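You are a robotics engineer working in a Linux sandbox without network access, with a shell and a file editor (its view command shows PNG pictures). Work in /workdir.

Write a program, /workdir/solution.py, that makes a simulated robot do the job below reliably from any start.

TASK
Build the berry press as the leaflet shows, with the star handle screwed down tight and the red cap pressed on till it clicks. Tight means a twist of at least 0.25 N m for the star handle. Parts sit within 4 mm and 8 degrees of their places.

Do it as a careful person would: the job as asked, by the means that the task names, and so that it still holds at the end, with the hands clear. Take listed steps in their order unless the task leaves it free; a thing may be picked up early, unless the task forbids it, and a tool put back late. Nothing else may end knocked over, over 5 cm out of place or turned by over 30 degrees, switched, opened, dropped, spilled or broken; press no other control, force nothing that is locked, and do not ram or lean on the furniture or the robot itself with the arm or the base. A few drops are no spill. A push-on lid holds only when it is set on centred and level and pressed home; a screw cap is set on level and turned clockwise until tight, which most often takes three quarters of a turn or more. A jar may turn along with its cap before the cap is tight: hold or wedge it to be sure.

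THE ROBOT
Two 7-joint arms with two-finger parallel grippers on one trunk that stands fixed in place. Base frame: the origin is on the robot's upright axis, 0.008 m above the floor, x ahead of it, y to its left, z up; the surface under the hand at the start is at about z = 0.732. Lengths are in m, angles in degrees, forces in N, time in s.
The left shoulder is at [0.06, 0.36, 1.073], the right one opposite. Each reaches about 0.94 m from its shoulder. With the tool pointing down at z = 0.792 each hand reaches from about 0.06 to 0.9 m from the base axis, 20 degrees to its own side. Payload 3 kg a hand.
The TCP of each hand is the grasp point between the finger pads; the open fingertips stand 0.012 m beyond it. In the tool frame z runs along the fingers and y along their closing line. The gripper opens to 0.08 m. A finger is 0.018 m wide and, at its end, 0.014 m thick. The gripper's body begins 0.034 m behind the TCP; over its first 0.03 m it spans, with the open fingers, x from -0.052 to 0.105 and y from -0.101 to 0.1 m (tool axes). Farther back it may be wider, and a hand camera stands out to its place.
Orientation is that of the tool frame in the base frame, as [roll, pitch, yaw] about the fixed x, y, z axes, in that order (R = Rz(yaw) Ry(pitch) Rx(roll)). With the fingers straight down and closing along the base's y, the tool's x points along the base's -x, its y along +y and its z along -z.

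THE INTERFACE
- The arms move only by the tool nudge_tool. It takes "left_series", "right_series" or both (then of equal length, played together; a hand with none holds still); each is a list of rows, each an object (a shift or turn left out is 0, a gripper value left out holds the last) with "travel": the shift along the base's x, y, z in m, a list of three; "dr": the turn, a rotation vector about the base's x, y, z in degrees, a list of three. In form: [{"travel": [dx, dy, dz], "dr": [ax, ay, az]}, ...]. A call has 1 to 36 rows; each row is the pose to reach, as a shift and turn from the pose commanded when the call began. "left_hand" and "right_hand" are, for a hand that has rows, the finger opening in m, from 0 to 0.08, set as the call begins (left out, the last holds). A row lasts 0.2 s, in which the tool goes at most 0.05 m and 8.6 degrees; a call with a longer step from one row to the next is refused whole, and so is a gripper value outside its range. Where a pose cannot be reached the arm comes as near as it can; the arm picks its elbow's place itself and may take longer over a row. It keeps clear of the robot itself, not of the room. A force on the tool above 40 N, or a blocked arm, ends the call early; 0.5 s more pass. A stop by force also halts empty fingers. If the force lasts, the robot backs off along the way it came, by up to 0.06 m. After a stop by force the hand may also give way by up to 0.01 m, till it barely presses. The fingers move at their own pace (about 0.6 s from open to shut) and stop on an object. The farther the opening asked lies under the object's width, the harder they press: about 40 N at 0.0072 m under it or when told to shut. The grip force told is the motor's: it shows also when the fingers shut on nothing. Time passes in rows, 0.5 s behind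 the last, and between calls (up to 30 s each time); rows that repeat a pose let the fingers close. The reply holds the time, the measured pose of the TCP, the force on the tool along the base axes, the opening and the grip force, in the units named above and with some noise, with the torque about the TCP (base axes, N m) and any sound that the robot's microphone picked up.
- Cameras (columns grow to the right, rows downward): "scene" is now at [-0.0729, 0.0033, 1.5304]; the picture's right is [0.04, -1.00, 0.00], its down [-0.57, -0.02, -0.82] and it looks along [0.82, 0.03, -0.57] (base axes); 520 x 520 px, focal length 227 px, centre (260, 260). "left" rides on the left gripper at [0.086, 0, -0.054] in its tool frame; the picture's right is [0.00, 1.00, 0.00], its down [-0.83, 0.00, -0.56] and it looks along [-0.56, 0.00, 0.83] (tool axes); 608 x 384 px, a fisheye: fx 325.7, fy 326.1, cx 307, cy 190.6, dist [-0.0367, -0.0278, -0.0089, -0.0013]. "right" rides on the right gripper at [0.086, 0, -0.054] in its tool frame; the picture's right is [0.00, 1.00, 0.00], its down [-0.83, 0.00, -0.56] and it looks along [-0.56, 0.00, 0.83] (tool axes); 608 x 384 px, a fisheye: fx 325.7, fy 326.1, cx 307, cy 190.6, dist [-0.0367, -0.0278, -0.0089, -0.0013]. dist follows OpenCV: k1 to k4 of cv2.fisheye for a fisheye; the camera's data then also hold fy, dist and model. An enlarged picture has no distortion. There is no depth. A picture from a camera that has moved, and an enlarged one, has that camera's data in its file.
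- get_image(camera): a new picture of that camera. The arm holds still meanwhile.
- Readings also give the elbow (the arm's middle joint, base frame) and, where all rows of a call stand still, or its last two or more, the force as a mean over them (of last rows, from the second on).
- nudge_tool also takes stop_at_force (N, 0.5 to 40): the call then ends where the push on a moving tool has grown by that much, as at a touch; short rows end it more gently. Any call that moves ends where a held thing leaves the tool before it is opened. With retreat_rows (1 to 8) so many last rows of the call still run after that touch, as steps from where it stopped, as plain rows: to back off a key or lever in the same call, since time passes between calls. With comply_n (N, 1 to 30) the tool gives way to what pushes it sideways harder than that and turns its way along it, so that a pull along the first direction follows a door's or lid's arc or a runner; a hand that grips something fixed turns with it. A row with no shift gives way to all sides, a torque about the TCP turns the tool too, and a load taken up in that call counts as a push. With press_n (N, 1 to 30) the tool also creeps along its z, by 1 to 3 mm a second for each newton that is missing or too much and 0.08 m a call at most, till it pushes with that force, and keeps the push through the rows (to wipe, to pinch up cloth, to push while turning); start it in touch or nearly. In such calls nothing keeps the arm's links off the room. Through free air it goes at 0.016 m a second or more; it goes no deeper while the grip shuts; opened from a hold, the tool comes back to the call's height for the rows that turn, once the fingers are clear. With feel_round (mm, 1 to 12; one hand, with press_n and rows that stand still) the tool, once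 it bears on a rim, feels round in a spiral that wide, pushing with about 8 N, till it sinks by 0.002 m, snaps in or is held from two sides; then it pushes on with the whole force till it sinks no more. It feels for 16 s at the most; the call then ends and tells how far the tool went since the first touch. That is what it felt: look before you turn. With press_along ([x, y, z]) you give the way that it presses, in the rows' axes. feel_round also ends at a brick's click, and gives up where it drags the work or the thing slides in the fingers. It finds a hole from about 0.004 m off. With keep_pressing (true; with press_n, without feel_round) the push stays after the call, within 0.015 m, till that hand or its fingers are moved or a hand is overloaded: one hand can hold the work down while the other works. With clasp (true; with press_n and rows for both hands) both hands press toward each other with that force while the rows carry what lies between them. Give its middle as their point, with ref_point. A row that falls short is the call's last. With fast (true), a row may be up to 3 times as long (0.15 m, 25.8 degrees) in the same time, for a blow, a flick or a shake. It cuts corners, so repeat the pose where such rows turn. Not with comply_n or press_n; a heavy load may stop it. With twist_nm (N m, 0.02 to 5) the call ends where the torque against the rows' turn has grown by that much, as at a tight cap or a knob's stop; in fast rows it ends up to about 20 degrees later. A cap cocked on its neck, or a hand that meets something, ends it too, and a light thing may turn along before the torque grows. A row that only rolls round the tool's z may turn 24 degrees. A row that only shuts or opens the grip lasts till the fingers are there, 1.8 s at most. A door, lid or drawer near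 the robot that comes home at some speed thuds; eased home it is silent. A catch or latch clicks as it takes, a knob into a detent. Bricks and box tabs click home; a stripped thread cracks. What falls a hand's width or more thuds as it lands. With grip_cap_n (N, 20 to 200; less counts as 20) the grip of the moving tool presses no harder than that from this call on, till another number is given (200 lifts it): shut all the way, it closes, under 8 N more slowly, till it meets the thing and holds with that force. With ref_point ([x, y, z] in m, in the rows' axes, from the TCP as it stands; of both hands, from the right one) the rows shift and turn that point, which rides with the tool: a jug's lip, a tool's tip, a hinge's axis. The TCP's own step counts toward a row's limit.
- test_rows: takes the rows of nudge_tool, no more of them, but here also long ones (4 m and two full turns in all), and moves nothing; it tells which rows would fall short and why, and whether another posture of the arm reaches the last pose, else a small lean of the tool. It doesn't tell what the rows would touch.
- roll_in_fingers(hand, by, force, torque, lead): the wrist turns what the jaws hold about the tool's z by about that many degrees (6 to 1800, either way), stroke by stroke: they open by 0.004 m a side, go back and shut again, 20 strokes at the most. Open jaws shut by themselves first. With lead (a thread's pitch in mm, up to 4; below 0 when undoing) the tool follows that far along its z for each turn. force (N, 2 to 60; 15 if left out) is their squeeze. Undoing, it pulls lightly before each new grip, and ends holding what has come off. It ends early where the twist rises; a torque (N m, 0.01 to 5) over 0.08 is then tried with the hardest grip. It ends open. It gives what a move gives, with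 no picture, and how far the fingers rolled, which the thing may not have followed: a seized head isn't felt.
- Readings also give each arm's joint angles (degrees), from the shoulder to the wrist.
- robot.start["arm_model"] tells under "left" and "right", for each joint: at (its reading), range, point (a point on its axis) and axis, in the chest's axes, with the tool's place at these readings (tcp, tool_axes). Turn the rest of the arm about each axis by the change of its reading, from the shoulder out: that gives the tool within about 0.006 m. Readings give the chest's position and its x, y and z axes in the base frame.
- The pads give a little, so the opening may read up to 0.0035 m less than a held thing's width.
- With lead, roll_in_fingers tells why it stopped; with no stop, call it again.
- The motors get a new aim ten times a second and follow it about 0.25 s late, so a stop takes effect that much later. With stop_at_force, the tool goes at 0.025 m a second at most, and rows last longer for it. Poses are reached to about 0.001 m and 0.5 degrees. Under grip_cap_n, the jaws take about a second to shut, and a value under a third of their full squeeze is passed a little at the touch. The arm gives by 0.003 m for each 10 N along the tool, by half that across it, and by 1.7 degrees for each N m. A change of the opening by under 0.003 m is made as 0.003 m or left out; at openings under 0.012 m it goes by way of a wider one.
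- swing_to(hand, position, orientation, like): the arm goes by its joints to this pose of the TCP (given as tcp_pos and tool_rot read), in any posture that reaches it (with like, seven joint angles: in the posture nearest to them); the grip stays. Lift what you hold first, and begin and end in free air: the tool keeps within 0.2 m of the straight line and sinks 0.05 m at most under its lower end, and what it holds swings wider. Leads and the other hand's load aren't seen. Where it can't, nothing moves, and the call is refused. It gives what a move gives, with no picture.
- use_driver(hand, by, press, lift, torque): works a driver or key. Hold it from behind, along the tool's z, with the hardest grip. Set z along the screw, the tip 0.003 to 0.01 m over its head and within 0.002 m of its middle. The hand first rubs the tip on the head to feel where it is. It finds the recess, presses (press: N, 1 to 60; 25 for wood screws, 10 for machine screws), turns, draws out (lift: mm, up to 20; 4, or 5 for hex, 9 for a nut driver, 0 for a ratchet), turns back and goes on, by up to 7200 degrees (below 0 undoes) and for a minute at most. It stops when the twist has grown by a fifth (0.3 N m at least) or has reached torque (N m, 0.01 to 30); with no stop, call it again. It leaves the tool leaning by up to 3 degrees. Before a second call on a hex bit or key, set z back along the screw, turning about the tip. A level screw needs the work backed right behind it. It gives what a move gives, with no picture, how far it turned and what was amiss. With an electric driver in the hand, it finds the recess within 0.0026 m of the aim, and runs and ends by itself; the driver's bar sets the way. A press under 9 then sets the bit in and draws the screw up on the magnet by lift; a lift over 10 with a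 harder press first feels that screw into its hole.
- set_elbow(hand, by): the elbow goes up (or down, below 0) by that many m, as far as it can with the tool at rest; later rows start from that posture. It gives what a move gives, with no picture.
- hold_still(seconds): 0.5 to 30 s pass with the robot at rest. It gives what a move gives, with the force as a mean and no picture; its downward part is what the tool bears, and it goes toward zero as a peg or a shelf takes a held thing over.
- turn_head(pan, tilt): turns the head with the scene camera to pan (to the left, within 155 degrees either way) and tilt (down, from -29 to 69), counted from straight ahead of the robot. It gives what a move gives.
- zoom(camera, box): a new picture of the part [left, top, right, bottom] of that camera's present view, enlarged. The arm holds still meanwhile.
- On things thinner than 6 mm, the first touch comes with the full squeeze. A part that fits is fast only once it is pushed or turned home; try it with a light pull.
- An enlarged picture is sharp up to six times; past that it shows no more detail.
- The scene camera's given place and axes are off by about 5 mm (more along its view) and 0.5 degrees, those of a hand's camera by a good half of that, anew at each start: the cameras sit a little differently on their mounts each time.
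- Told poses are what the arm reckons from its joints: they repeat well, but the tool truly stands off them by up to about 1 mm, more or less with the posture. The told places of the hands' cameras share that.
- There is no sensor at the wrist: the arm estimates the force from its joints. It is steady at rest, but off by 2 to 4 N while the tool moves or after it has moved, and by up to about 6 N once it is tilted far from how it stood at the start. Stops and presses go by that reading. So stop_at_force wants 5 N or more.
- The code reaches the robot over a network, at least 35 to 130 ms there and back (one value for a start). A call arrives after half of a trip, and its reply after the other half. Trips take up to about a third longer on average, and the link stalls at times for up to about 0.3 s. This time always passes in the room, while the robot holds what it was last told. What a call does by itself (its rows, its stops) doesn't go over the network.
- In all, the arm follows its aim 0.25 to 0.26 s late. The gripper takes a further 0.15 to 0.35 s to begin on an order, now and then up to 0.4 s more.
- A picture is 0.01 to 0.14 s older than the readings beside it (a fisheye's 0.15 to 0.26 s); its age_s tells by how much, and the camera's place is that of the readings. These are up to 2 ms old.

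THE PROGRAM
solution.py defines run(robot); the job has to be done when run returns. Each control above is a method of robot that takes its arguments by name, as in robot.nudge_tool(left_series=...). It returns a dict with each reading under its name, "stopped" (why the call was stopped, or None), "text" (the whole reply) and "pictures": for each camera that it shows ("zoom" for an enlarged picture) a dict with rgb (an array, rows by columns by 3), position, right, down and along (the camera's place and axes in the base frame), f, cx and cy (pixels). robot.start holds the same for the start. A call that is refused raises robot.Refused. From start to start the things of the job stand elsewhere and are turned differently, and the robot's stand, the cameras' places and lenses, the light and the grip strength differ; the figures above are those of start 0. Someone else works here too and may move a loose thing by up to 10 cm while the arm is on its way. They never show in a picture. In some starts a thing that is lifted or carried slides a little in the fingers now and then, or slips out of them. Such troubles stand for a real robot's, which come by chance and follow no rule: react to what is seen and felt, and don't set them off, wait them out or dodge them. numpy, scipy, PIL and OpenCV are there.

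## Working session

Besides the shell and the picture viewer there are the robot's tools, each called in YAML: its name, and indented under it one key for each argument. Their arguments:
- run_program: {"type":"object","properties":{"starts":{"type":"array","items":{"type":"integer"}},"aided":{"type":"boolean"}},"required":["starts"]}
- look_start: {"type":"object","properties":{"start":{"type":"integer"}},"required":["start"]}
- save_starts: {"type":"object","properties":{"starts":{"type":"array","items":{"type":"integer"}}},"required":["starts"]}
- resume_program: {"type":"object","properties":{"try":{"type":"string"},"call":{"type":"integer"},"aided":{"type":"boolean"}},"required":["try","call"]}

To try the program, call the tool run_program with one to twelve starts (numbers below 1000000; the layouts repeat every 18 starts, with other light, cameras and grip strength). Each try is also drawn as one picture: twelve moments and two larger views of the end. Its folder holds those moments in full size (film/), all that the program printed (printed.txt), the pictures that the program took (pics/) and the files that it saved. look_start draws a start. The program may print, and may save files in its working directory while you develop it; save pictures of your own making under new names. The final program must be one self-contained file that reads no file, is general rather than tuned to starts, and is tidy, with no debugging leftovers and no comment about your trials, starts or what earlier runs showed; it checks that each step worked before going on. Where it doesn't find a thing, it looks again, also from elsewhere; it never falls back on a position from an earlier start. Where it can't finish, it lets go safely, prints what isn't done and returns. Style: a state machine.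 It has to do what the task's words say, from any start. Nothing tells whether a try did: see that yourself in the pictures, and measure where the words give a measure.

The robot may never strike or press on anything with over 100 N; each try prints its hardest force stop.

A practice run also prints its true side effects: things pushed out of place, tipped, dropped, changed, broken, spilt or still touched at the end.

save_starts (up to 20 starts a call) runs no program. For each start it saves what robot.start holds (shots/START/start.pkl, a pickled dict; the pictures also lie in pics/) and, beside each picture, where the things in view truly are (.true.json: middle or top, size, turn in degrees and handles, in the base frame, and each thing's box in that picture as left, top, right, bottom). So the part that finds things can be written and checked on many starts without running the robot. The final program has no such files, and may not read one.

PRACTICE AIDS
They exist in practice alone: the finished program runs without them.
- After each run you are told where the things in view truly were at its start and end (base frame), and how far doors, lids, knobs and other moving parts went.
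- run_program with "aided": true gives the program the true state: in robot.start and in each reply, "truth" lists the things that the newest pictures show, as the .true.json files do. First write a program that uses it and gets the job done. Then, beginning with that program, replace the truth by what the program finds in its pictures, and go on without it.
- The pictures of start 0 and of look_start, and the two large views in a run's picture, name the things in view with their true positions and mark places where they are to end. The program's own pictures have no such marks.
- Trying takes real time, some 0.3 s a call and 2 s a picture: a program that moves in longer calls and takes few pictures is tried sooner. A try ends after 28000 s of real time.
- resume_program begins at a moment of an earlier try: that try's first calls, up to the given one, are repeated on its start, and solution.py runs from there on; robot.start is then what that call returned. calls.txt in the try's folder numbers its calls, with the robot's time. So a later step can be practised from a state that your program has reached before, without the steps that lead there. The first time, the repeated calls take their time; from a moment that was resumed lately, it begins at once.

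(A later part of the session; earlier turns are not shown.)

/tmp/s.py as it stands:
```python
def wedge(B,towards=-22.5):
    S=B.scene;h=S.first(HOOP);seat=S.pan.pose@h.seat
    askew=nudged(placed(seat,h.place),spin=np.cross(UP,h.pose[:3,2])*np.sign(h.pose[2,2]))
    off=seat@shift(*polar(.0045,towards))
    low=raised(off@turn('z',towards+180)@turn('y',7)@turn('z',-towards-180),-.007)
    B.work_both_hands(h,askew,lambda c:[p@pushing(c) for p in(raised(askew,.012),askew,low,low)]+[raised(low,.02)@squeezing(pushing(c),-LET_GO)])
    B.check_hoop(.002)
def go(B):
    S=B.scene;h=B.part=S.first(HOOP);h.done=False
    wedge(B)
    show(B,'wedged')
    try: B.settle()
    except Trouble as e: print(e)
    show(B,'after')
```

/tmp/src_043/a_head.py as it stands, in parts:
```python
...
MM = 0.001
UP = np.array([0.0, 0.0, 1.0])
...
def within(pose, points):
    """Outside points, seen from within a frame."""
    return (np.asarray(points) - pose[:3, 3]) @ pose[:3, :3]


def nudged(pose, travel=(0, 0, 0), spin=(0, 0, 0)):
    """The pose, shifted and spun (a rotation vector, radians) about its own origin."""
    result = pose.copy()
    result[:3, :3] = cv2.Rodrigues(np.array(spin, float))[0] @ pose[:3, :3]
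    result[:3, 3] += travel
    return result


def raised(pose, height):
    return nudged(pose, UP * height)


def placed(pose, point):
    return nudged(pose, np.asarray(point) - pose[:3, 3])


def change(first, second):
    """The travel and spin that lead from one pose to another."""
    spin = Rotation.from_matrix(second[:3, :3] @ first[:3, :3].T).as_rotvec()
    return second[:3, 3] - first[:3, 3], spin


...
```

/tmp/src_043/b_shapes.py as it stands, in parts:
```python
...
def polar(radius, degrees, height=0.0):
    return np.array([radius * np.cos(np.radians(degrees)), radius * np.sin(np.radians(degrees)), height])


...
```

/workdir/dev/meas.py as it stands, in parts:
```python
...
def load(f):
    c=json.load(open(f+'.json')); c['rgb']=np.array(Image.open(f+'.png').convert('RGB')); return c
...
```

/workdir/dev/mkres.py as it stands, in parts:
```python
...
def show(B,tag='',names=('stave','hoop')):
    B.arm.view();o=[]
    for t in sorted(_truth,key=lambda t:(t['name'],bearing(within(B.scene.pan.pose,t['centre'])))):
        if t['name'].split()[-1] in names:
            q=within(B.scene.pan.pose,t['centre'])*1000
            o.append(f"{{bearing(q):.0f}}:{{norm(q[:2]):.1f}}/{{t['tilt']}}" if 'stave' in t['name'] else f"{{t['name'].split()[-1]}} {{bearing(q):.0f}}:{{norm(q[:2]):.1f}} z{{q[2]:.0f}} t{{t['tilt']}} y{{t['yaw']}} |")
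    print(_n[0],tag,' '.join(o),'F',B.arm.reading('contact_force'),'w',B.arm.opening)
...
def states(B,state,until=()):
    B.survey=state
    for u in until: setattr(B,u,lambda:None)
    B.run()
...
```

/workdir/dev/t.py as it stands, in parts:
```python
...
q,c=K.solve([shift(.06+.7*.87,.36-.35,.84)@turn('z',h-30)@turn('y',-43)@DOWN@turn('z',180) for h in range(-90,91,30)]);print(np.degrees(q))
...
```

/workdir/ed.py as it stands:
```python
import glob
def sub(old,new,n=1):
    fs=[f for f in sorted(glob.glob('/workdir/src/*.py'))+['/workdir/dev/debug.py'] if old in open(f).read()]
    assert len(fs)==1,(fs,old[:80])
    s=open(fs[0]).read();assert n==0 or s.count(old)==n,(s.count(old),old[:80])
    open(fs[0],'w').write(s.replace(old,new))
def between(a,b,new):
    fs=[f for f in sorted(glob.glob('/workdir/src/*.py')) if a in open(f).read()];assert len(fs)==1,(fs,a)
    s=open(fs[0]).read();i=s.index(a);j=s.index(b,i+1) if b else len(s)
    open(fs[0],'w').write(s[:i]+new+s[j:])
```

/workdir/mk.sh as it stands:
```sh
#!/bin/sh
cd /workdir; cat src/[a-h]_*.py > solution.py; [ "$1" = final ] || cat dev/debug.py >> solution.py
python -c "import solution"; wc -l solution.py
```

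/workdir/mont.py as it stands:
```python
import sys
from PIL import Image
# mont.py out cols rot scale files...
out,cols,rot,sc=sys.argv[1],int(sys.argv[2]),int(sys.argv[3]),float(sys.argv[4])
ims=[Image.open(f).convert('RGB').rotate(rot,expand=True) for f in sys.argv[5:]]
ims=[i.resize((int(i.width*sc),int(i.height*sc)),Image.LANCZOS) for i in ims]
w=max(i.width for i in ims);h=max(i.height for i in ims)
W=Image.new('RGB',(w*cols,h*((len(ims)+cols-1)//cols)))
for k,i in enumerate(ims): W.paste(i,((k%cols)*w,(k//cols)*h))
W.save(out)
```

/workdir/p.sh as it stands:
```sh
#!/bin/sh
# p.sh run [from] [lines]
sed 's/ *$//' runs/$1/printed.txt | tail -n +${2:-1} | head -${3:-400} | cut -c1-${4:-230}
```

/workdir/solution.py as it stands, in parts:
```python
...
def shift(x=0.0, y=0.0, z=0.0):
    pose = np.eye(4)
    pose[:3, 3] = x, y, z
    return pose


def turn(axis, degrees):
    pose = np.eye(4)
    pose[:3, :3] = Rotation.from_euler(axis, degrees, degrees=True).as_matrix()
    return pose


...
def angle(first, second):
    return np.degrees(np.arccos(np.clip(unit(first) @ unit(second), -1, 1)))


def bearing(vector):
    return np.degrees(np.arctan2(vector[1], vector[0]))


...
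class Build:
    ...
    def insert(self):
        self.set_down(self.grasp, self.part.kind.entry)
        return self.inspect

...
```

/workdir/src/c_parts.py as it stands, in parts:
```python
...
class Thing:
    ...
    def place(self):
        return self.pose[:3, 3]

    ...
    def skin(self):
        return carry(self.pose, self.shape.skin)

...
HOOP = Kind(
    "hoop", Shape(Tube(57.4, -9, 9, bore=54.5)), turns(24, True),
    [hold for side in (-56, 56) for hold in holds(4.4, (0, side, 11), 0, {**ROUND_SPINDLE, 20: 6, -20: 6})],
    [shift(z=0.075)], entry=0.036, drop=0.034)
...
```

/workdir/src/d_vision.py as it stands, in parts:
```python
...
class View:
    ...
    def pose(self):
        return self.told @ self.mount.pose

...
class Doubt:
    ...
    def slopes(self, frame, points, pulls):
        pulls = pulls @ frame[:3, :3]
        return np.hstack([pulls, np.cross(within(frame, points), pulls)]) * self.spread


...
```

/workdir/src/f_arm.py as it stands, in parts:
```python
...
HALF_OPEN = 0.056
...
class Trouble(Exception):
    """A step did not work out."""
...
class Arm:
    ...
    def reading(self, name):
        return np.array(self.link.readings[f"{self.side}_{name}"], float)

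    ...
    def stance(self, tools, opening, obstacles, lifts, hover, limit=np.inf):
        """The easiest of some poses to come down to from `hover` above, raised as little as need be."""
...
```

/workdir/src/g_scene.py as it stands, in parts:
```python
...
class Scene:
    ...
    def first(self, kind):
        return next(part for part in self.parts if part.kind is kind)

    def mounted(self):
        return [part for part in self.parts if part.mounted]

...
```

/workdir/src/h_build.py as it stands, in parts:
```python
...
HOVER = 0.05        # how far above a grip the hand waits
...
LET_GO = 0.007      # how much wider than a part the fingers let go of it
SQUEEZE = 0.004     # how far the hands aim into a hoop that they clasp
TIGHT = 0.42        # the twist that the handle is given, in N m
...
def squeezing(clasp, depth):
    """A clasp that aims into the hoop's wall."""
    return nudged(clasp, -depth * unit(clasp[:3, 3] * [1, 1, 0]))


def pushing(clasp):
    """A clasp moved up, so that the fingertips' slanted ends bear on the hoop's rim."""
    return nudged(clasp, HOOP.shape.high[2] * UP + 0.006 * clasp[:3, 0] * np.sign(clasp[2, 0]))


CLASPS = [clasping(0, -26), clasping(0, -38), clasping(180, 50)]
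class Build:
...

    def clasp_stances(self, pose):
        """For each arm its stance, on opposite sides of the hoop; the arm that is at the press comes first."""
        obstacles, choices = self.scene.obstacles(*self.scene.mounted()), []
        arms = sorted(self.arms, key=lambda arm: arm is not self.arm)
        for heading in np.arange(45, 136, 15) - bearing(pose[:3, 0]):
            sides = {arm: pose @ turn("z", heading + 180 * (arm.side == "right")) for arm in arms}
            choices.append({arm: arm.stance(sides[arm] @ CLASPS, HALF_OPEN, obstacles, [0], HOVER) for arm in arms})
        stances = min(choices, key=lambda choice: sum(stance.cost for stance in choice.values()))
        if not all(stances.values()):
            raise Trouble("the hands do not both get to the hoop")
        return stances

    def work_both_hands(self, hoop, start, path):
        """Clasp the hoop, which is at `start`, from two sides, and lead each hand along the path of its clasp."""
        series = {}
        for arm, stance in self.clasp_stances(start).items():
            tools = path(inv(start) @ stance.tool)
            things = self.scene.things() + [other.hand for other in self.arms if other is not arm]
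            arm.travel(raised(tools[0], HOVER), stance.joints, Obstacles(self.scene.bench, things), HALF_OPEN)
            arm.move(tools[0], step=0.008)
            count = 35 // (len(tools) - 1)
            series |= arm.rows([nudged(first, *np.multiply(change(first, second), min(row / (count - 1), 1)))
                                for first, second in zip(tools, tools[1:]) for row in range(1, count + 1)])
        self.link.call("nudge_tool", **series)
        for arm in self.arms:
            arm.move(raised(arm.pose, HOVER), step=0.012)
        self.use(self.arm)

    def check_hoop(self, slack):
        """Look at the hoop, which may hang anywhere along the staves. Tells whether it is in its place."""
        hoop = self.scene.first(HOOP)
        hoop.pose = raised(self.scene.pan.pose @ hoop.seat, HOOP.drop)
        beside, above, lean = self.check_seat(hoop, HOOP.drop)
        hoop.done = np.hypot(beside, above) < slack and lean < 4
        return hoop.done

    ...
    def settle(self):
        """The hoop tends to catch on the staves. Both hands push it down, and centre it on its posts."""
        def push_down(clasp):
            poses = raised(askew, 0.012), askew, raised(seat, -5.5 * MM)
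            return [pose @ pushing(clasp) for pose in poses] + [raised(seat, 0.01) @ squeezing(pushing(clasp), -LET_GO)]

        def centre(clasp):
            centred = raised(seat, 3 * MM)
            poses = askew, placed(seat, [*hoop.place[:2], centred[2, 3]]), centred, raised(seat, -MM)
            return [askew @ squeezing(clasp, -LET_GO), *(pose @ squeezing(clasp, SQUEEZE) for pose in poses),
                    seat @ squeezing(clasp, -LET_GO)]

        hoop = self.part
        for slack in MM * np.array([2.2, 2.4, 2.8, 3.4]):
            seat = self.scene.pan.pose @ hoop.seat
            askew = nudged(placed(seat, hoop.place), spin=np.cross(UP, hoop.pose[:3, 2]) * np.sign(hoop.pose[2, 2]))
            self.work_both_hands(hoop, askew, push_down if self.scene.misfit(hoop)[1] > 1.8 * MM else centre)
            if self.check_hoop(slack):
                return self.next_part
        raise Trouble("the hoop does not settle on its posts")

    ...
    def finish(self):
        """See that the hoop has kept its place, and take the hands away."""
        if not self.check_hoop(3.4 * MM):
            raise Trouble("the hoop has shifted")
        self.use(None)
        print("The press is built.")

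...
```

```bash
cd /workdir && cat > /tmp/lib.py <<'E'
def rel(x,start,poses):
    return {x.side+'_series':[{'travel':change(start,p)[0].tolist(),'dr':np.degrees(change(start,p)[1]).tolist()} for p in poses]}
def split(B,n):
    c=B.link.call;S=B.scene
    def c2(control,**a):
        if 'left_series' in a and 'right_series' in a:
            P={x:[x.pose]+[nudged(x.pose,r['travel'],np.radians(r['dr'])) for r in a[x.side+'_series']] for x in B.arms}
            k=len(a['left_series'])//n
            for i in range(0,k*n,k):
                r=c(control,**{kk:v for x in B.arms for kk,v in rel(x,P[x][i],P[x][i+1:i+k+1]).items()})
                print('BOTH',i//k,r['stopped'],*[f"{x.side} F{x.reading('contact_force')} at {within(S.pan.pose,x.pose[:3,3])*1000}" for x in B.arms])
                show(B,'  ',('hoop',));print('     stave z',[round(within(S.pan.pose,t['centre'])[2]*1000) for t in _truth if 'stave' in t['name']])
            return r
        return c(control,**a)
    B.link.call=c2
def setup(B):
    S=B.scene;h=B.part=S.first(HOOP);h.done=False
    seat=S.pan.pose@h.seat
    return S,h,seat,nudged(placed(seat,h.place),spin=np.cross(UP,h.pose[:3,2])*np.sign(h.pose[2,2]))
E
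cat /tmp/lib.py > /tmp/s.py; cat >> /tmp/s.py <<'E'
def go(B):
    S,h,seat,askew=setup(B)
    split(B,5)
    def centre(clasp):
        clasp=raised(clasp,-.004)
        centred = raised(seat, 6 * MM)
        poses = askew, placed(seat, [*h.place[:2], centred[2, 3]]), centred, raised(seat, -MM)
        return [askew @ squeezing(clasp, -LET_GO), *(pose @ squeezing(clasp, .007) for pose in poses),seat @ squeezing(clasp, -LET_GO)]
    B.work_both_hands(h,askew,centre);B.check_hoop(.002)
E
python dev/mkres.py 053_start409 427 /tmp/s.py
```

```text
(no output)
```

resume_program:
  try: "053_start409"
  call: 427
  aided: true

```text
start 409: the program ran to its end; ended at 746 s after 26 calls; force stops 0; side effects: none; picture: runs/054_start409/film.png
truly, at the start (base frame, m): berry press pan middle [0.672, -0.031, 0.832], turned -93.0 degrees; oak stave middle [0.737, 0.111, 0.792], turned -93.0 degrees; oak stave middle [0.74, 0.163, 0.792], turned -93.0 degrees; oak stave middle [0.743, 0.215, 0.792], turned -93.0 degrees; oak stave middle [0.745, 0.266, 0.792], turned -93.0 degrees; oak stave middle [0.637, 0.116, 0.792], turned -93.0 degrees; oak stave middle [0.64, 0.168, 0.792], turned -93.0 degrees; oak stave middle [0.643, 0.22, 0.792], turned -93.0 degrees; oak stave middle [0.646, 0.272, 0.792], turned -93.0 degrees; basket hoop middle [0.763, -0.23, 0.756], turned -2.0 degrees; pressing plate middle [0.751, -0.36, 0.768], turned -1.0 degrees; spacer block middle [0.655, -0.271, 0.769], turned -153.0 degrees; thrust washer middle [0.626, -0.423, 0.75], turned -78.0 degrees; star handle middle [0.624, -0.351, 0.759], turned 133.0 degrees; spindle cap middle [0.684, 0.354, 0.757], turned 93.0 degrees; press parts board middle [0.679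, -0.031, 0.75], turned -93.0 degrees
truly, at the end (base frame, m): berry press pan middle [0.672, -0.031, 0.832], turned -93.0 degrees; oak stave middle [0.715, -0.066, 0.804], turned -48.0 degrees; oak stave middle [0.686, 0.012, 0.805], turned -93.0 degrees; oak stave middle [0.65, -0.062, 0.804], turned -139.0 degrees; oak stave middle [0.717, -0.002, 0.805], turned -138.0 degrees; oak stave middle [0.682, -0.077, 0.804], turned 87.0 degrees; oak stave middle [0.638, -0.029, 0.804], turned -3.0 degrees; oak stave middle [0.654, 0.001, 0.805], turned -48.0 degrees; oak stave middle [0.728, -0.035, 0.805], turned -3.0 degrees; basket hoop middle [0.682, -0.034, 0.821], turned -2.0 degrees; pressing plate middle [0.751, -0.36, 0.768], turned -1.0 degrees; spacer block middle [0.656, -0.271, 0.769], turned -153.0 degrees; thrust washer middle [0.626, -0.424, 0.75], turned -78.0 degrees; star handle middle [0.624, -0.351, 0.759], turned 133.0 degrees; spindle cap middle [0.684, 0.354, 0.757], turned 93.0 degrees; press parts board middle [0.679, -0.031, 0.75], turned -93.0 degrees
```

```bash
cd /workdir && ./p.sh 054_start409 1 80 250 | grep -v 'fit pan'
```

```text
BOTH 0 None left F[-8.3 12.5  0.3] at [-57.5 -20.2  69.4] right F[  2.4 -13.    1.4] at [62.5 19.2 79.2]
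435    hoop -21:2.8 z72 t6 y-2.0 | F [  2.4 -13.    1.4] w 0.0569
     stave z [57, 58, 57, 58, 57, 57, 58, 57]
BOTH 1 None left F[-6.5 12.4 -2.4] at [-56.6 -19.7  81.4] right F[  6.  -14.8  -1.1] at [63.4 18.8 84.3]
437    hoop 0:3.6 z78 t5 y-3.0 | F [  6.  -14.8  -1.1] w 0.0574
     stave z [57, 58, 57, 58, 57, 58, 58, 62]
BOTH 2 None left F[-6.9  9.9 -2.3] at [-57.3 -19.5  81.4] right F[ -0.7 -18.9   1.6] at [62.5 19.5 84.2]
439    hoop -1:2.6 z78 t5 y-3.0 | F [ -0.7 -18.9   1.6] w 0.0578
     stave z [57, 58, 57, 58, 57, 57, 58, 62]
BOTH 3 None left F[-9.  10.6  2.8] at [-58.1 -19.9  78.3] right F[  0.3 -18.1   5. ] at [61.9 19.4 79. ]
441    hoop -21:2.8 z75 t3 y-3.0 | F [  0.3 -18.1   5. ] w 0.0574
     stave z [57, 58, 57, 58, 57, 57, 58, 58]
BOTH 4 None left F[-1.   0.3 -0.3] at [-67.  -21.8  77.6] right F[ 3.  -0.7  0. ] at [67.  22.2 77.8]
443    hoop -37:3.4 z74 t2 y-2.0 | F [ 3.  -0.7  0. ] w 0.0559
     stave z [57, 58, 57, 58, 57, 57, 58, 58]
      #453 fit hoop v2 q0.90 moved [ -2.   -3.  -11.2] [-1.6  1.2 -0. ] tilt 2/2 err [ 0.4 -0.3 -0.1]
      misfit [ 3.6 -1.   2. ] hoop d3@323 z74 t2 | -0 0 -4 -3 -3 -3 0 -0
```

```bash
cd /workdir && sed -i 's/raised(seat, 6 \* MM)/raised(seat, 11 * MM)/; s/squeezing(clasp, .007)/squeezing(clasp, .006)/; s/clasp=raised(clasp,-.004)/clasp=raised(clasp,-.002)/' /tmp/s.py && cat >> /tmp/s.py <<'E'
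    show(B,'end');print('     stave z',[round(within(S.pan.pose,t['centre'])[2]*1000) for t in _truth if 'stave' in t['name']])
E
python dev/mkres.py 053_start409 427 /tmp/s.py
```

```text
(no output)
```

resume_program:
  try: "053_start409"
  call: 427
  aided: true

```text
start 409: the program ran to its end; ended at 749 s after 27 calls; force stops 0; side effects: none; picture: runs/055_start409/film.png
truly, at the start (base frame, m): berry press pan middle [0.672, -0.031, 0.832], turned -93.0 degrees; oak stave middle [0.737, 0.111, 0.792], turned -93.0 degrees; oak stave middle [0.74, 0.163, 0.792], turned -93.0 degrees; oak stave middle [0.743, 0.215, 0.792], turned -93.0 degrees; oak stave middle [0.745, 0.266, 0.792], turned -93.0 degrees; oak stave middle [0.637, 0.116, 0.792], turned -93.0 degrees; oak stave middle [0.64, 0.168, 0.792], turned -93.0 degrees; oak stave middle [0.643, 0.22, 0.792], turned -93.0 degrees; oak stave middle [0.646, 0.272, 0.792], turned -93.0 degrees; basket hoop middle [0.763, -0.23, 0.756], turned -2.0 degrees; pressing plate middle [0.751, -0.36, 0.768], turned -1.0 degrees; spacer block middle [0.655, -0.271, 0.769], turned -153.0 degrees; thrust washer middle [0.626, -0.423, 0.75], turned -78.0 degrees; star handle middle [0.624, -0.351, 0.759], turned 133.0 degrees; spindle cap middle [0.684, 0.354, 0.757], turned 93.0 degrees; press parts board middle [0.679, -0.031, 0.75], turned -93.0 degrees
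truly, at the end (base frame, m): berry press pan middle [0.672, -0.031, 0.832], turned -93.0 degrees; oak stave middle [0.714, -0.066, 0.804], turned -48.0 degrees; oak stave middle [0.686, 0.012, 0.805], turned -93.0 degrees; oak stave middle [0.65, -0.062, 0.804], turned -139.0 degrees; oak stave middle [0.717, -0.002, 0.805], turned -138.0 degrees; oak stave middle [0.682, -0.078, 0.804], turned 87.0 degrees; oak stave middle [0.638, -0.029, 0.804], turned -3.0 degrees; oak stave middle [0.654, 0.001, 0.805], turned -48.0 degrees; oak stave middle [0.728, -0.034, 0.805], turned -3.0 degrees; basket hoop middle [0.681, -0.034, 0.825], turned -3.0 degrees; pressing plate middle [0.751, -0.36, 0.768], turned -1.0 degrees; spacer block middle [0.656, -0.271, 0.769], turned -153.0 degrees; thrust washer middle [0.626, -0.424, 0.75], turned -78.0 degrees; star handle middle [0.624, -0.351, 0.759], turned 133.0 degrees; spindle cap middle [0.684, 0.354, 0.757], turned 93.0 degrees; press parts board middle [0.679, -0.031, 0.75], turned -93.0 degrees
```

```bash
cd /workdir && ./p.sh 055_start409 1 80 250 | grep -v 'fit pan'
```

```text
BOTH 0 None left F[-7.2 11.7  0.3] at [-57.8 -20.   71.8] right F[  3.3 -11.3   0.9] at [62.3 19.4 81.4]
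435    hoop -21:2.8 z72 t6 y-2.0 | F [  3.3 -11.3   0.9] w 0.0567
     stave z [57, 58, 57, 58, 57, 57, 58, 57]
BOTH 1 None left F[-3.2 10.3 -2.2] at [-57.4 -19.4  89.1] right F[  4.9 -12.4  -1.7] at [62.9 19.4 90.9]
437    hoop -1:2.6 z84 t6 y-3.0 | F [  4.9 -12.4  -1.7] w 0.0569
     stave z [57, 58, 57, 58, 57, 58, 58, 68]
BOTH 2 None left F[-2.7  9.6 -2.5] at [-59.5 -18.6  88.6] right F[  3.4 -13.9  -0.5] at [60.6 20.4 92.2]
439    hoop 58:1.0 z84 t8 y-3.0 | F [  3.4 -13.9  -0.5] w 0.0569
     stave z [57, 58, 57, 58, 57, 57, 58, 68]
BOTH 3 None left F[-6.6  9.1  2.1] at [-59.  -19.4  79.6] right F[  3.5 -11.9   1.8] at [59.4 20.5 79.8]
441    hoop -14:0.6 z80 t6 y-3.0 | F [  3.5 -11.9   1.8] w 0.0569
     stave z [57, 58, 57, 58, 57, 57, 58, 57]
BOTH 4 None left F[ 0.3 -0.9 -0.4] at [-67.6 -22.   80. ] right F[ 1.5 -0.7  0.4] at [66.9 22.  80.1]
443    hoop -48:4.1 z78 t4 y-3.0 | F [ 1.5 -0.7  0.4] w 0.0559
     stave z [57, 58, 57, 58, 57, 57, 58, 58]
      #453 fit hoop v2 q0.91 moved [-2.8 -2.4 -7. ] [-3.6  0.9  0. ] tilt 4/4 err [0.2 0.2 0.2]
      misfit [3.7 3.2 3.7] hoop d4@311 z78 t4 | 0 -0 -4 -3 -3 -3 0 -0
454 end hoop -47:4.0 z78 t4 y-3.0 | -179:43.5/3 -134:44.2/3 -90:46.1/0 -45:45.8/0 1:46.6/0 44:45.7/0 90:44.0/4 135:44.2/3 F [ 0.9 -1.6 -0.1] w 0.08
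     stave z [57, 58, 57, 58, 57, 57, 58, 58]
```

```bash
cd /workdir && ./mk.sh final >/dev/null; cat > dev/hy.py <<'E'
import sys,glob,pickle
sys.path.insert(0,'/workdir')
from solution import *
rows=[]
for f in sorted(glob.glob('/workdir/runs/0[2-5]*/log.pkl')):
    try: L=pickle.load(open(f,'rb'))
    except Exception: continue
    seq=[]
    for l in L:
        T=l.get('truth') or []
        P=[t for t in T if 'pan' in t['name']];H=[t for t in T if 'hoop' in t['name']]
        if not P or not H or l['state'] in('carry','pick') and l.get('part')==8: continue
        pan=shift(*P[0]['centre'])@turn('z',P[0]['yaw'])@shift(0,.012,-.085);q=within(pan,H[0]['centre'])*1000
        if norm(q[:2])>12 or q[2]>115: continue
        s=(round((H[0]['yaw']-P[0]['yaw'])%360),round(norm(q[:2])),round(bearing(q)%360),round(q[2]),H[0]['tilt'])
        if not seq or seq[-1]!=s: seq.append(s)
    if seq and seq[0][3]>60 and L[0]['n']<10: rows.append((seq[0][0]%45,f.split('/')[-2],seq[0],(seq[0][2]-seq[0][0])%360))
for r in sorted(rows): print(r[0],r[1][:3]+r[1][9:].rjust(4),'yaw%d d%d@%d z%d t%d'%r[2],'rel',r[3])
E
python dev/hy.py | paste - - -
```

```text
0 040 206 yaw270 d3@187 z98 t3 rel 277	0 046  28 yaw315 d5@252 z103 t3 rel 297	0 046 301 yaw90 d4@16 z86 t12 rel 286
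2 043  29 yaw272 d7@160 z98 t6 rel 248	2 045  28 yaw317 d6@233 z103 t4 rel 276	3 045  47 yaw273 d4@160 z102 t3 rel 247
4 045  11 yaw274 d5@278 z102 t3 rel 4	5 035 108 yaw5 d6@235 z95 t6 rel 230	5 035 119 yaw275 d4@79 z103 t3 rel 164
6 028 108 yaw6 d5@255 z100 t3 rel 249	6 038 191 yaw276 d4@3 z102 t3 rel 87	6 039 196 yaw231 d5@191 z95 t6 rel 320
6 046 306 yaw6 d5@255 z91 t15 rel 249	7 045  17 yaw232 d2@183 z76 t4 rel 311	8 039 195 yaw53 d5@360 z103 t3 rel 307
8 046 303 yaw53 d5@270 z104 t3 rel 217	8 046 305 yaw233 d5@58 z101 t2 rel 185	9 045  15 yaw54 d5@307 z104 t3 rel 253
10 036 182 yaw100 d5@355 z97 t7 rel 255	12 040 204 yaw12 d4@260 z84 t12 rel 248	12 040 211 yaw12 d5@222 z80 t6 rel 210
15 028 120 yaw60 d5@85 z104 t3 rel 25	15 038 194 yaw15 d4@230 z86 t12 rel 215	16 035 120 yaw61 d6@321 z95 t5 rel 260
17 046 307 yaw332 d6@220 z92 t8 rel 248	18 046 300 yaw18 d4@233 z102 t3 rel 215	20 039 197 yaw245 d4@142 z92 t8 rel 257
21 045  16 yaw246 d7@178 z96 t5 rel 292	25 045  22 yaw340 d5@256 z86 t12 rel 276	26 036 183 yaw116 d6@334 z93 t5 rel 218
27 036 185 yaw27 d5@343 z98 t4 rel 316	28 039 202 yaw28 d5@277 z100 t5 rel 249	33 028 119 yaw258 d5@138 z85 t8 rel 240
33 038 192 yaw33 d5@195 z94 t18 rel 162	36 045   7 yaw81 d3@14 z99 t3 rel 293	37 040 209 yaw262 d3@100 z103 t2 rel 198
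37 046 304 yaw217 d5@156 z89 t10 rel 299	40 046  64 yaw265 d5@142 z81 t6 rel 237	41 028 118 yaw266 d5@142 z104 t3 rel 236
41 035 118 yaw266 d5@219 z104 t3 rel 313	43 038 193 yaw313 d4@232 z102 t3 rel 279	43 046 302 yaw43 d5@264 z102 t3 rel 221
```

```bash
cd /workdir && cat > dev/hy.py <<'E'
import sys,glob,pickle
sys.path.insert(0,'/workdir')
from solution import *
A={}
for f in sorted(glob.glob('/workdir/runs/0[2-5]*/log.pkl')):
    try: L=pickle.load(open(f,'rb'))
    except Exception: continue
    seq=[]
    for l in L:
        T=l.get('truth') or []
        P=[t for t in T if 'pan' in t['name']];H=[t for t in T if 'hoop' in t['name']];St=[t for t in T if 'stave' in t['name']]
        if not P or not H or len(St)<8 or l['state'] in('carry','pick') and l.get('part')==8: continue
        pan=shift(*P[0]['centre'])@turn('z',P[0]['yaw'])@shift(0,.012,-.085);q=(np.array(H[0]['centre'])-pan[:3,3])*1000
        if norm(q[:2])>12 or q[2]>115: continue
        s=(round(norm(q[:2])),round(q[2]))
        if (not seq or seq[-1]!=s) and norm(q[:2])>2:
            b=bearing(-q);k='first' if not seq else 'later'
            A.setdefault((k,'hoop'),[]).append(b-H[0]['yaw']);A.setdefault((k,'base'),[]).append(b);A.setdefault((k,'pan'),[]).append(b-P[0]['yaw'])
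            for i,t in enumerate(St): A.setdefault((k,i),[]).append(b-bearing(np.array(t['centre'])-pan[:3,3]))
        seq.append(s)
for k,v in A.items():
    m=np.exp(1j*np.radians(v)).mean();print(k,len(v),f'{abs(m):.2f} {np.degrees(np.angle(m)):.0f}')
print(np.histogram(np.mod(A['later','hoop'],360),np.arange(0,361,15))[0])
print(np.histogram(np.mod(A['first','hoop'],360),np.arange(0,361,15))[0])
E
python dev/hy.py | paste - - - -
```

```text
('later', 'hoop') 151 0.67 34	('later', 'base') 151 0.19 -62	('later', 'pan') 151 0.29 -69	('later', 0) 151 0.30 61
('later', 1) 151 0.54 -40	('later', 2) 151 0.31 118	('later', 3) 151 0.21 -64	('later', 4) 151 0.23 168
('later', 5) 151 0.46 -179	('later', 6) 151 0.29 -5	('later', 7) 151 0.12 -172	('first', 'hoop') 56 0.72 69
('first', 'base') 56 0.47 7	('first', 'pan') 56 0.29 73	('first', 0) 56 0.11 83	('first', 1) 56 0.22 -61
('first', 2) 56 0.18 -153	('first', 3) 56 0.32 -57	('first', 4) 56 0.20 126	('first', 5) 56 0.22 -175
('first', 6) 56 0.06 9	('first', 7) 56 0.30 65	[18 16 27 18 18  6  7  0  2  0  1  0  0  1 11  0  0  0  0  0  1  2 12 11]	[ 5  1  6  7 13  4  5  5  3  2  0  0  1  1  0  0  0  1  0  0  0  0  2  0]
```

```bash
cd /workdir && cp -r src /tmp/src_v1 && cat > /tmp/e.py <<'E'
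from ed import *
between('    def clasp_stances(self, pose):','    def work_both_hands','''    def clasp_stances(self, pose):
        """For each arm its stance, on opposite sides of the hoop; the arm that is at the press comes first.

        The hands level the hoop best at its highest and its lowest side.
        """
        obstacles, choices = self.scene.obstacles(*self.scene.mounted()), {}
        arms = sorted(self.arms, key=lambda arm: arm is not self.arm)
        for heading in np.arange(45, 136, 15) - bearing(pose[:3, 0]):
            sides = {arm: pose @ turn("z", heading + 180 * (arm.side == "right")) for arm in arms}
            stances = {arm: arm.stance(sides[arm] @ CLASPS, HALF_OPEN, obstacles, [0], HOVER) for arm in arms}
            sideways_slope = abs(sides[self.arm][2, 1])
            choices[sum(stance.cost for stance in stances.values()) + 30 * sideways_slope] = stances
        if np.isinf(min(choices)):
            raise Trouble("the hands do not both get to the hoop")
        return choices[min(choices)]

''')
sub("""            centred = raised(seat, 3 * MM)
""","""            sunk = Thing(HOOP.shape, seat).skin[:, 2].min() - hoop.skin[:, 2].min()
            centred = raised(seat, 3 * MM + np.clip(sunk, 0, 8 * MM))
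""")
sub("SQUEEZE = 0.004 ","SQUEEZE = 0.006 ")
E
PYTHONPATH=. python /tmp/e.py; cat /tmp/lib.py > /tmp/s.py; cat >> /tmp/s.py <<'E'
def go(B):
    S,h,seat,askew=setup(B)
    cs=B.clasp_stances
    def cs2(p):
        r=cs(p);print('HEAD',[(a.side,round(bearing(within(S.pan.pose,s.tool[:3,3]))),round(angle(s.tool[:3,2],-UP)),round(s.cost,2)) for a,s in r.items()],'low side',round(bearing(p[:3,2]@S.pan.pose[:3,:3])));return r
    B.clasp_stances=cs2
    try: B.settle()
    except Trouble as e: print(e)
    show(B,'end');print('     stave z',[round(within(S.pan.pose,t['centre'])[2]*1000) for t in _truth if 'stave' in t['name']])
E
python dev/mkres.py 053_start409 427 /tmp/s.py
```

```text
(no output)
```

resume_program:
  try: "053_start409"
  call: 427
  aided: true

```text
start 409: the program ran to its end; ended at 818 s after 52 calls; force stops 0; side effects: none; picture: runs/056_start409/film.png
truly, at the start (base frame, m): berry press pan middle [0.672, -0.031, 0.832], turned -93.0 degrees; oak stave middle [0.737, 0.111, 0.792], turned -93.0 degrees; oak stave middle [0.74, 0.163, 0.792], turned -93.0 degrees; oak stave middle [0.743, 0.215, 0.792], turned -93.0 degrees; oak stave middle [0.745, 0.266, 0.792], turned -93.0 degrees; oak stave middle [0.637, 0.116, 0.792], turned -93.0 degrees; oak stave middle [0.64, 0.168, 0.792], turned -93.0 degrees; oak stave middle [0.643, 0.22, 0.792], turned -93.0 degrees; oak stave middle [0.646, 0.272, 0.792], turned -93.0 degrees; basket hoop middle [0.763, -0.23, 0.756], turned -2.0 degrees; pressing plate middle [0.751, -0.36, 0.768], turned -1.0 degrees; spacer block middle [0.655, -0.271, 0.769], turned -153.0 degrees; thrust washer middle [0.626, -0.423, 0.75], turned -78.0 degrees; star handle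 middle [0.624, -0.351, 0.759], turned 133.0 degrees; spindle cap middle [0.684, 0.354, 0.757], turned 93.0 degrees; press parts board middle [0.679, -0.031, 0.75], turned -93.0 degrees
truly, at the end (base frame, m): berry press pan middle [0.672, -0.031, 0.832], turned -93.0 degrees; oak stave middle [0.715, -0.066, 0.804], turned -48.0 degrees; oak stave middle [0.687, 0.013, 0.805], turned -93.0 degrees; oak stave middle [0.65, -0.062, 0.804], turned -138.0 degrees; oak stave middle [0.716, -0.002, 0.805], turned -138.0 degrees; oak stave middle [0.682, -0.078, 0.804], turned 87.0 degrees; oak stave middle [0.638, -0.029, 0.804], turned -3.0 degrees; oak stave middle [0.654, 0.002, 0.805], turned -48.0 degrees; oak stave middle [0.73, -0.034, 0.804], turned -4.0 degrees; basket hoop middle [0.683, -0.033, 0.823], turned -2.0 degrees; pressing plate middle [0.751, -0.36, 0.768], turned -1.0 degrees; spacer block middle [0.656, -0.271, 0.769], turned -153.0 degrees; thrust washer middle [0.626, -0.424, 0.75], turned -78.0 degrees; star handle middle [0.624, -0.351, 0.759], turned 133.0 degrees; spindle cap middle [0.684, 0.354, 0.757], turned 93.0 degrees; press parts board middle [0.679, -0.031, 0.75], turned -93.0 degrees
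```

```bash
cd /workdir && ./p.sh 056_start409 1 80 250 | grep -v 'fit pan'
```

```text
709.6 # 427 SETTLE hoop r [ 28  54 -16  60  36  74 -98] w 0.08 cpu 1
HEAD [('right', 2, 21, np.float64(0.71)), ('left', -176, 31, np.float64(0.88))] low side 156
      #444 fit hoop v2 q0.88 moved [-0.2 -2.8 -7. ] [-5.   0.9 -0. ] tilt 5/5 err [0.2 0.  0.2]
      misfit [2.8 3.2 5. ] hoop d2@3 z78 t5 | 0 0 0 -2 -5 -3 0 -0
HEAD [('right', 3, 21, np.float64(0.37)), ('left', -177, 31, np.float64(0.91))] low side 173
      #461 fit hoop v2 q0.91 moved [ -0.8  -3.4 -10.4] [-0.3  0.3 -0. ] tilt 0/0 err [ 0.6  0.6 -0.3]
      misfit [ 3.5 -0.2  0.4] hoop d4@347 z75 t0 | 0 0 -2 -3 -3 -2 0 -1
HEAD [('right', 17, 26, np.float64(0.56)), ('left', -160, 26, np.float64(0.62))] low side 143
      #478 fit hoop v2 q0.85 moved [-0.8 -1.7 -9.4] [-0.1 -0.4  0. ] tilt 0/1 err [ 0.6  0.1 -0.3]
      misfit [1.9 0.8 0.5] hoop d2@327 z76 t1 | 0 0 0 -5 -3 -2 0 -0
479 end hoop -36:2.3 z76 t1 y-2.0 | -134:45.0/2 -90:46.5/0 -45:46.2/0 0:46.9/0 44:46.3/0 90:45.6/0 136:43.0/5 180:44.3/3 F [ 1.  -2.7  0.3] w 0.08
     stave z [57, 58, 57, 58, 57, 57, 58, 57]
```

```bash
cd /workdir && cat > /tmp/e.py <<'E'
from ed import *
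sub("""            sideways_slope = abs(sides[self.arm][2, 1])
            choices[sum(stance.cost for stance in stances.values()) + 30 * sideways_slope] = stances
""","""            slopes = sides[self.arm][2, :2]
            choices[sum(stance.cost for stance in stances.values()) + 2 * abs(slopes[1]) / (norm(slopes) + 0.03)] = stances
""")
sub("""            choices[sum(stance.cost for stance in stances.values()) + 2 * abs(slopes[1]) / (norm(slopes) + 0.03)] = stances
""","""            sideways = abs(slopes[1]) / (norm(slopes) + 0.03)
            choices[sum(stance.cost for stance in stances.values()) + 2 * sideways] = stances
""")
sub("[2.2, 2.4, 2.8, 3.4]","[2.2, 2.2, 2.3, 2.5, 2.8, 3.4]")
sub('''"""The hoop tends to catch on the staves. Both hands push it down, and centre it on its posts."""''',
'''"""Both hands push the hoop down where it clings to the staves, or lift it onto the middle of its posts."""''')
sub("if not self.check_hoop(3.4 * MM):","if not self.check_hoop(MM * min(2.8 + 0.3 * self.setbacks, 3.4)):")
E
PYTHONPATH=. python /tmp/e.py; cat /tmp/lib.py > /tmp/s.py; cat >> /tmp/s.py <<'E'
def wedge(B,towards=-22.5):
    S,h,seat,askew=setup(B)
    off=seat@shift(*polar(.0055,towards))
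    B.work_both_hands(h,askew,lambda c:[askew@squeezing(c,-LET_GO),*(p@squeezing(c,.006) for p in(askew,off,off)),off@squeezing(c,-LET_GO)])
    B.check_hoop(.002);S,h,seat,askew=setup(B)
    off=seat@shift(*polar(.0045,towards))
    low=raised(off@turn('z',towards+180)@turn('y',7)@turn('z',-towards-180),-.007)
    B.work_both_hands(h,askew,lambda c:[p@pushing(c) for p in(raised(askew,.012),askew,low,low)]+[raised(low,.02)@squeezing(pushing(c),-LET_GO)])
def go(B):
    states(B,B.find)
    wedge(B);print('WEDGED')
    states(B,B.finish)
E
python dev/mkres.py 056_start409 479 /tmp/s.py
```

```text
(no output)
```

resume_program:
  try: "056_start409"
  call: 479
  aided: true

```text
start 409: the program ran to its end; ended at 1463 s after 293 calls; force stops 0; side effects: none; picture: runs/057_start409/film.png
truly, at the start (base frame, m): berry press pan middle [0.672, -0.031, 0.832], turned -93.0 degrees; oak stave middle [0.737, 0.111, 0.792], turned -93.0 degrees; oak stave middle [0.74, 0.163, 0.792], turned -93.0 degrees; oak stave middle [0.743, 0.215, 0.792], turned -93.0 degrees; oak stave middle [0.745, 0.266, 0.792], turned -93.0 degrees; oak stave middle [0.637, 0.116, 0.792], turned -93.0 degrees; oak stave middle [0.64, 0.168, 0.792], turned -93.0 degrees; oak stave middle [0.643, 0.22, 0.792], turned -93.0 degrees; oak stave middle [0.646, 0.272, 0.792], turned -93.0 degrees; basket hoop middle [0.763, -0.23, 0.756], turned -2.0 degrees; pressing plate middle [0.751, -0.36, 0.768], turned -1.0 degrees; spacer block middle [0.655, -0.271, 0.769], turned -153.0 degrees; thrust washer middle [0.626, -0.423, 0.75], turned -78.0 degrees; star handle middle [0.624, -0.351, 0.759], turned 133.0 degrees; spindle cap middle [0.684, 0.354, 0.757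], turned 93.0 degrees; press parts board middle [0.679, -0.031, 0.75], turned -93.0 degrees
truly, at the end (base frame, m): berry press pan middle [0.672, -0.031, 0.832], turned -93.0 degrees; oak stave middle [0.715, -0.066, 0.804], turned -48.0 degrees; oak stave middle [0.687, 0.014, 0.805], turned -93.0 degrees; oak stave middle [0.65, -0.062, 0.804], turned -139.0 degrees; oak stave middle [0.717, -0.002, 0.805], turned -138.0 degrees; oak stave middle [0.682, -0.077, 0.804], turned 87.0 degrees; oak stave middle [0.638, -0.029, 0.804], turned -4.0 degrees; oak stave middle [0.654, 0.002, 0.805], turned -48.0 degrees; oak stave middle [0.73, -0.034, 0.805], turned -3.0 degrees; basket hoop middle [0.683, -0.032, 0.822], turned 4.0 degrees; pressing plate middle [0.685, -0.032, 0.798], turned -5.0 degrees; spacer block middle [0.685, -0.031, 0.841], turned -152.0 degrees; thrust washer middle [0.684, -0.031, 0.868], turned -5.0 degrees; star handle middle [0.684, -0.032, 0.885], turned -172.0 degrees; spindle cap middle [0.684, -0.032, 0.916], turned 96.0 degrees
```

```bash
cd /workdir && ./p.sh 057_start409 1 400 200 | grep -v ' fit ' | tail -32
```

```text
    1047.2 # 598 roll_in_fingers ['fingers rolled: 720.0', 'strokes: 5'] [0.684, -0.0318, 0.8963] [0.3, -0.4, 0.6] 0.0717
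    1099.8 # 600 roll_in_fingers ['fingers rolled: 720.0', 'strokes: 5'] [0.6841, -0.0314, 0.8935] [-1.2, 0.3, 0.7] 0.0716
    1152.4 # 602 roll_in_fingers ['fingers rolled: 720.0', 'strokes: 5'] [0.6841, -0.031, 0.8908] [-0.3, 0.0, 0.7] 0.0716
    1174.7 # 604 roll_in_fingers ['fingers rolled: 11.0', 'strokes: 2', 'stopped: the twist at the wrist rose to the torque asked for'] [0.6841, -0.0315, 0.8897] [-0.4, 0.5, -0.3] 0.0716
      misfit [ 0.6 -0.1  0.5] hoop d2@83 z75 t0 plate d1@73 z51 t0 block d1@125 z94 t0 washer d0@6 z121 t0 handle d0@6 z138 t0 | 0 0 0 0 0 -0 -0 0
1181.0 # 611 APPROACH red cap r [ 15  44  16  70 -11  68 -38] w 0.0796 cpu 35
1198.3 # 619 PICK red cap l [  0  34   1 111   0  35   7] w 0.046 cpu 40 cost 0.10 lift 0 hold 3
1209.5 # 623 CARRY red cap l [  0  36   1 110   0  33   6] w 0.0171 cpu 40
1215.8 # 628 INSERT red cap l [27 43  7 75 -7 64 44] w 0.0171 cpu 41 cost 0.55 lift 3 hold -1
1221.7 # 631 INSPECT red cap l [27 41  7 72 -6 69 44] w 0.025 cpu 41
      misfit [1.5 3.3 0.4] hoop d2@83 z75 t0 plate d1@73 z51 t0 block d1@125 z94 t0 washer d0@6 z121 t0 handle d0@6 z138 t0 cap d1@182 z170 t0 | 0 0 0 0 0 -0 -0 -0
1226.0 # 637 PRESS red cap l [30 51  9 55 -7 74 37] w 0.08 cpu 44
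    1245.5 # 649 nudge_tool ['heard: snap'] [0.6847, -0.0343, 0.9376] [-5.2, 1.9, 15.9] 0.0
      misfit [1.3 1.7 0.8] hoop d2@83 z75 t0 plate d1@73 z51 t0 block d1@125 z94 t0 washer d0@6 z121 t0 handle d0@6 z138 t0 cap d0@6 z169 t0 | 0 0 0 0 0 -0 -0 -0
1251.8 # 656 FINISH red cap l [30 50  9 57 -7 74 34] w 0.0796 cpu 48
      misfit [1.1 1.7 1.2] hoop d2@83 z75 t0 plate d1@73 z51 t0 block d1@125 z94 t0 washer d0@6 z121 t0 handle d0@6 z138 t0 cap d0@6 z169 t0 | 0 0 0 0 0 -0 -0 -0
The press is built.
      misfit [3.1 1.2 1. ] hoop d4@3 z76 t0 plate d1@73 z51 t0 block d1@125 z94 t0 washer d0@6 z121 t0 handle d0@6 z138 t0 | 0 0 1 -3 -4 -3 0 0
WEDGED
1331.7 # 692 FINISH hoop l [ 21  31   5 105  45  34 -85] w 0.0556 cpu 51
      misfit [3.  2.2 1. ] hoop d4@350 z76 t0 plate d2@40 z51 t0 block d1@125 z94 t0 washer d0@6 z121 t0 handle d0@6 z138 t0 cap d0@6 z169 t0 | 0 0 0 -3 -4 -3 0 0
finish: the hoop has shifted
1336.3 # 698 RECOVER hoop l [ 22  18   7 121  49  31 -86] w 0.0796 cpu 52
1339.9 # 700 FIND hoop l [ 22  12   6 121  44  36 -80] w 0.0796 cpu 52
1344.4 # 713 SETTLE hoop l [-15 -29  -6 147  -3  61 -18] w 0.0796 cpu 53
      misfit [2.8 0.4 1.3] hoop d4@3 z75 t0 plate d1@73 z51 t0 block d1@125 z94 t0 washer d0@6 z121 t0 handle d0@6 z138 t0 | 0 0 0 -3 -4 -3 0 0
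      misfit [2.2 1.6 3.2] hoop d2@3 z76 t1 plate d1@73 z51 t0 block d1@125 z94 t0 washer d0@6 z121 t0 handle d0@6 z138 t0 | 0 0 0 -3 -2 -3 0 -0
      misfit [0.9 1.6 2.6] hoop d1@294 z75 t0 plate d1@73 z51 t0 block d1@125 z94 t0 washer d1@182 z121 t0 handle d0@6 z138 t0 | -0 0 0 -3 -1 -2 0 -0
1452.3 # 764 FINISH hoop l [ 17  17  14 123  34  26 -74] w 0.0796 cpu 57
      misfit [0.9 0.9 1.8] hoop d1@294 z75 t0 plate d1@73 z51 t0 block d1@125 z94 t0 washer d1@182 z121 t0 handle d0@6 z138 t0 | -0 0 0 -3 -1 -2 0 -0
The press is built.
```

```bash
cd /workdir && P=runs/047_start404/pics; python mont.py a.png 3 180 0.9 $P/258_left.png $P/263_left.png $P/268_left.png $P/293_left.png $P/297_left.png $P/602_left.png; sed -n '236,262p' runs/047_start404/calls.txt | paste - - - - -
```

```text
236 384.3 s nudge_tool	237 387.2 s nudge_tool	238 389.2 s nudge_tool	239 391.1 s nudge_tool	240 393.2 s nudge_tool
241 394.5 s nudge_tool	242 394.6 s test_rows	243 401.2 s nudge_tool	244 402.1 s nudge_tool	245 402.1 s get_image
246 402.3 s zoom	247 402.3 s zoom	248 402.4 s zoom	249 402.4 s zoom	250 402.5 s zoom
251 402.5 s zoom	252 402.6 s zoom	253 402.6 s zoom	254 402.7 s zoom	255 402.7 s zoom
256 405.1 s test_rows	257 411.0 s nudge_tool	258 411.1 s get_image	259 411.4 s test_rows	260 417.9 s nudge_tool
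261 420.1 s nudge_tool	262 420.1 s get_image			
```

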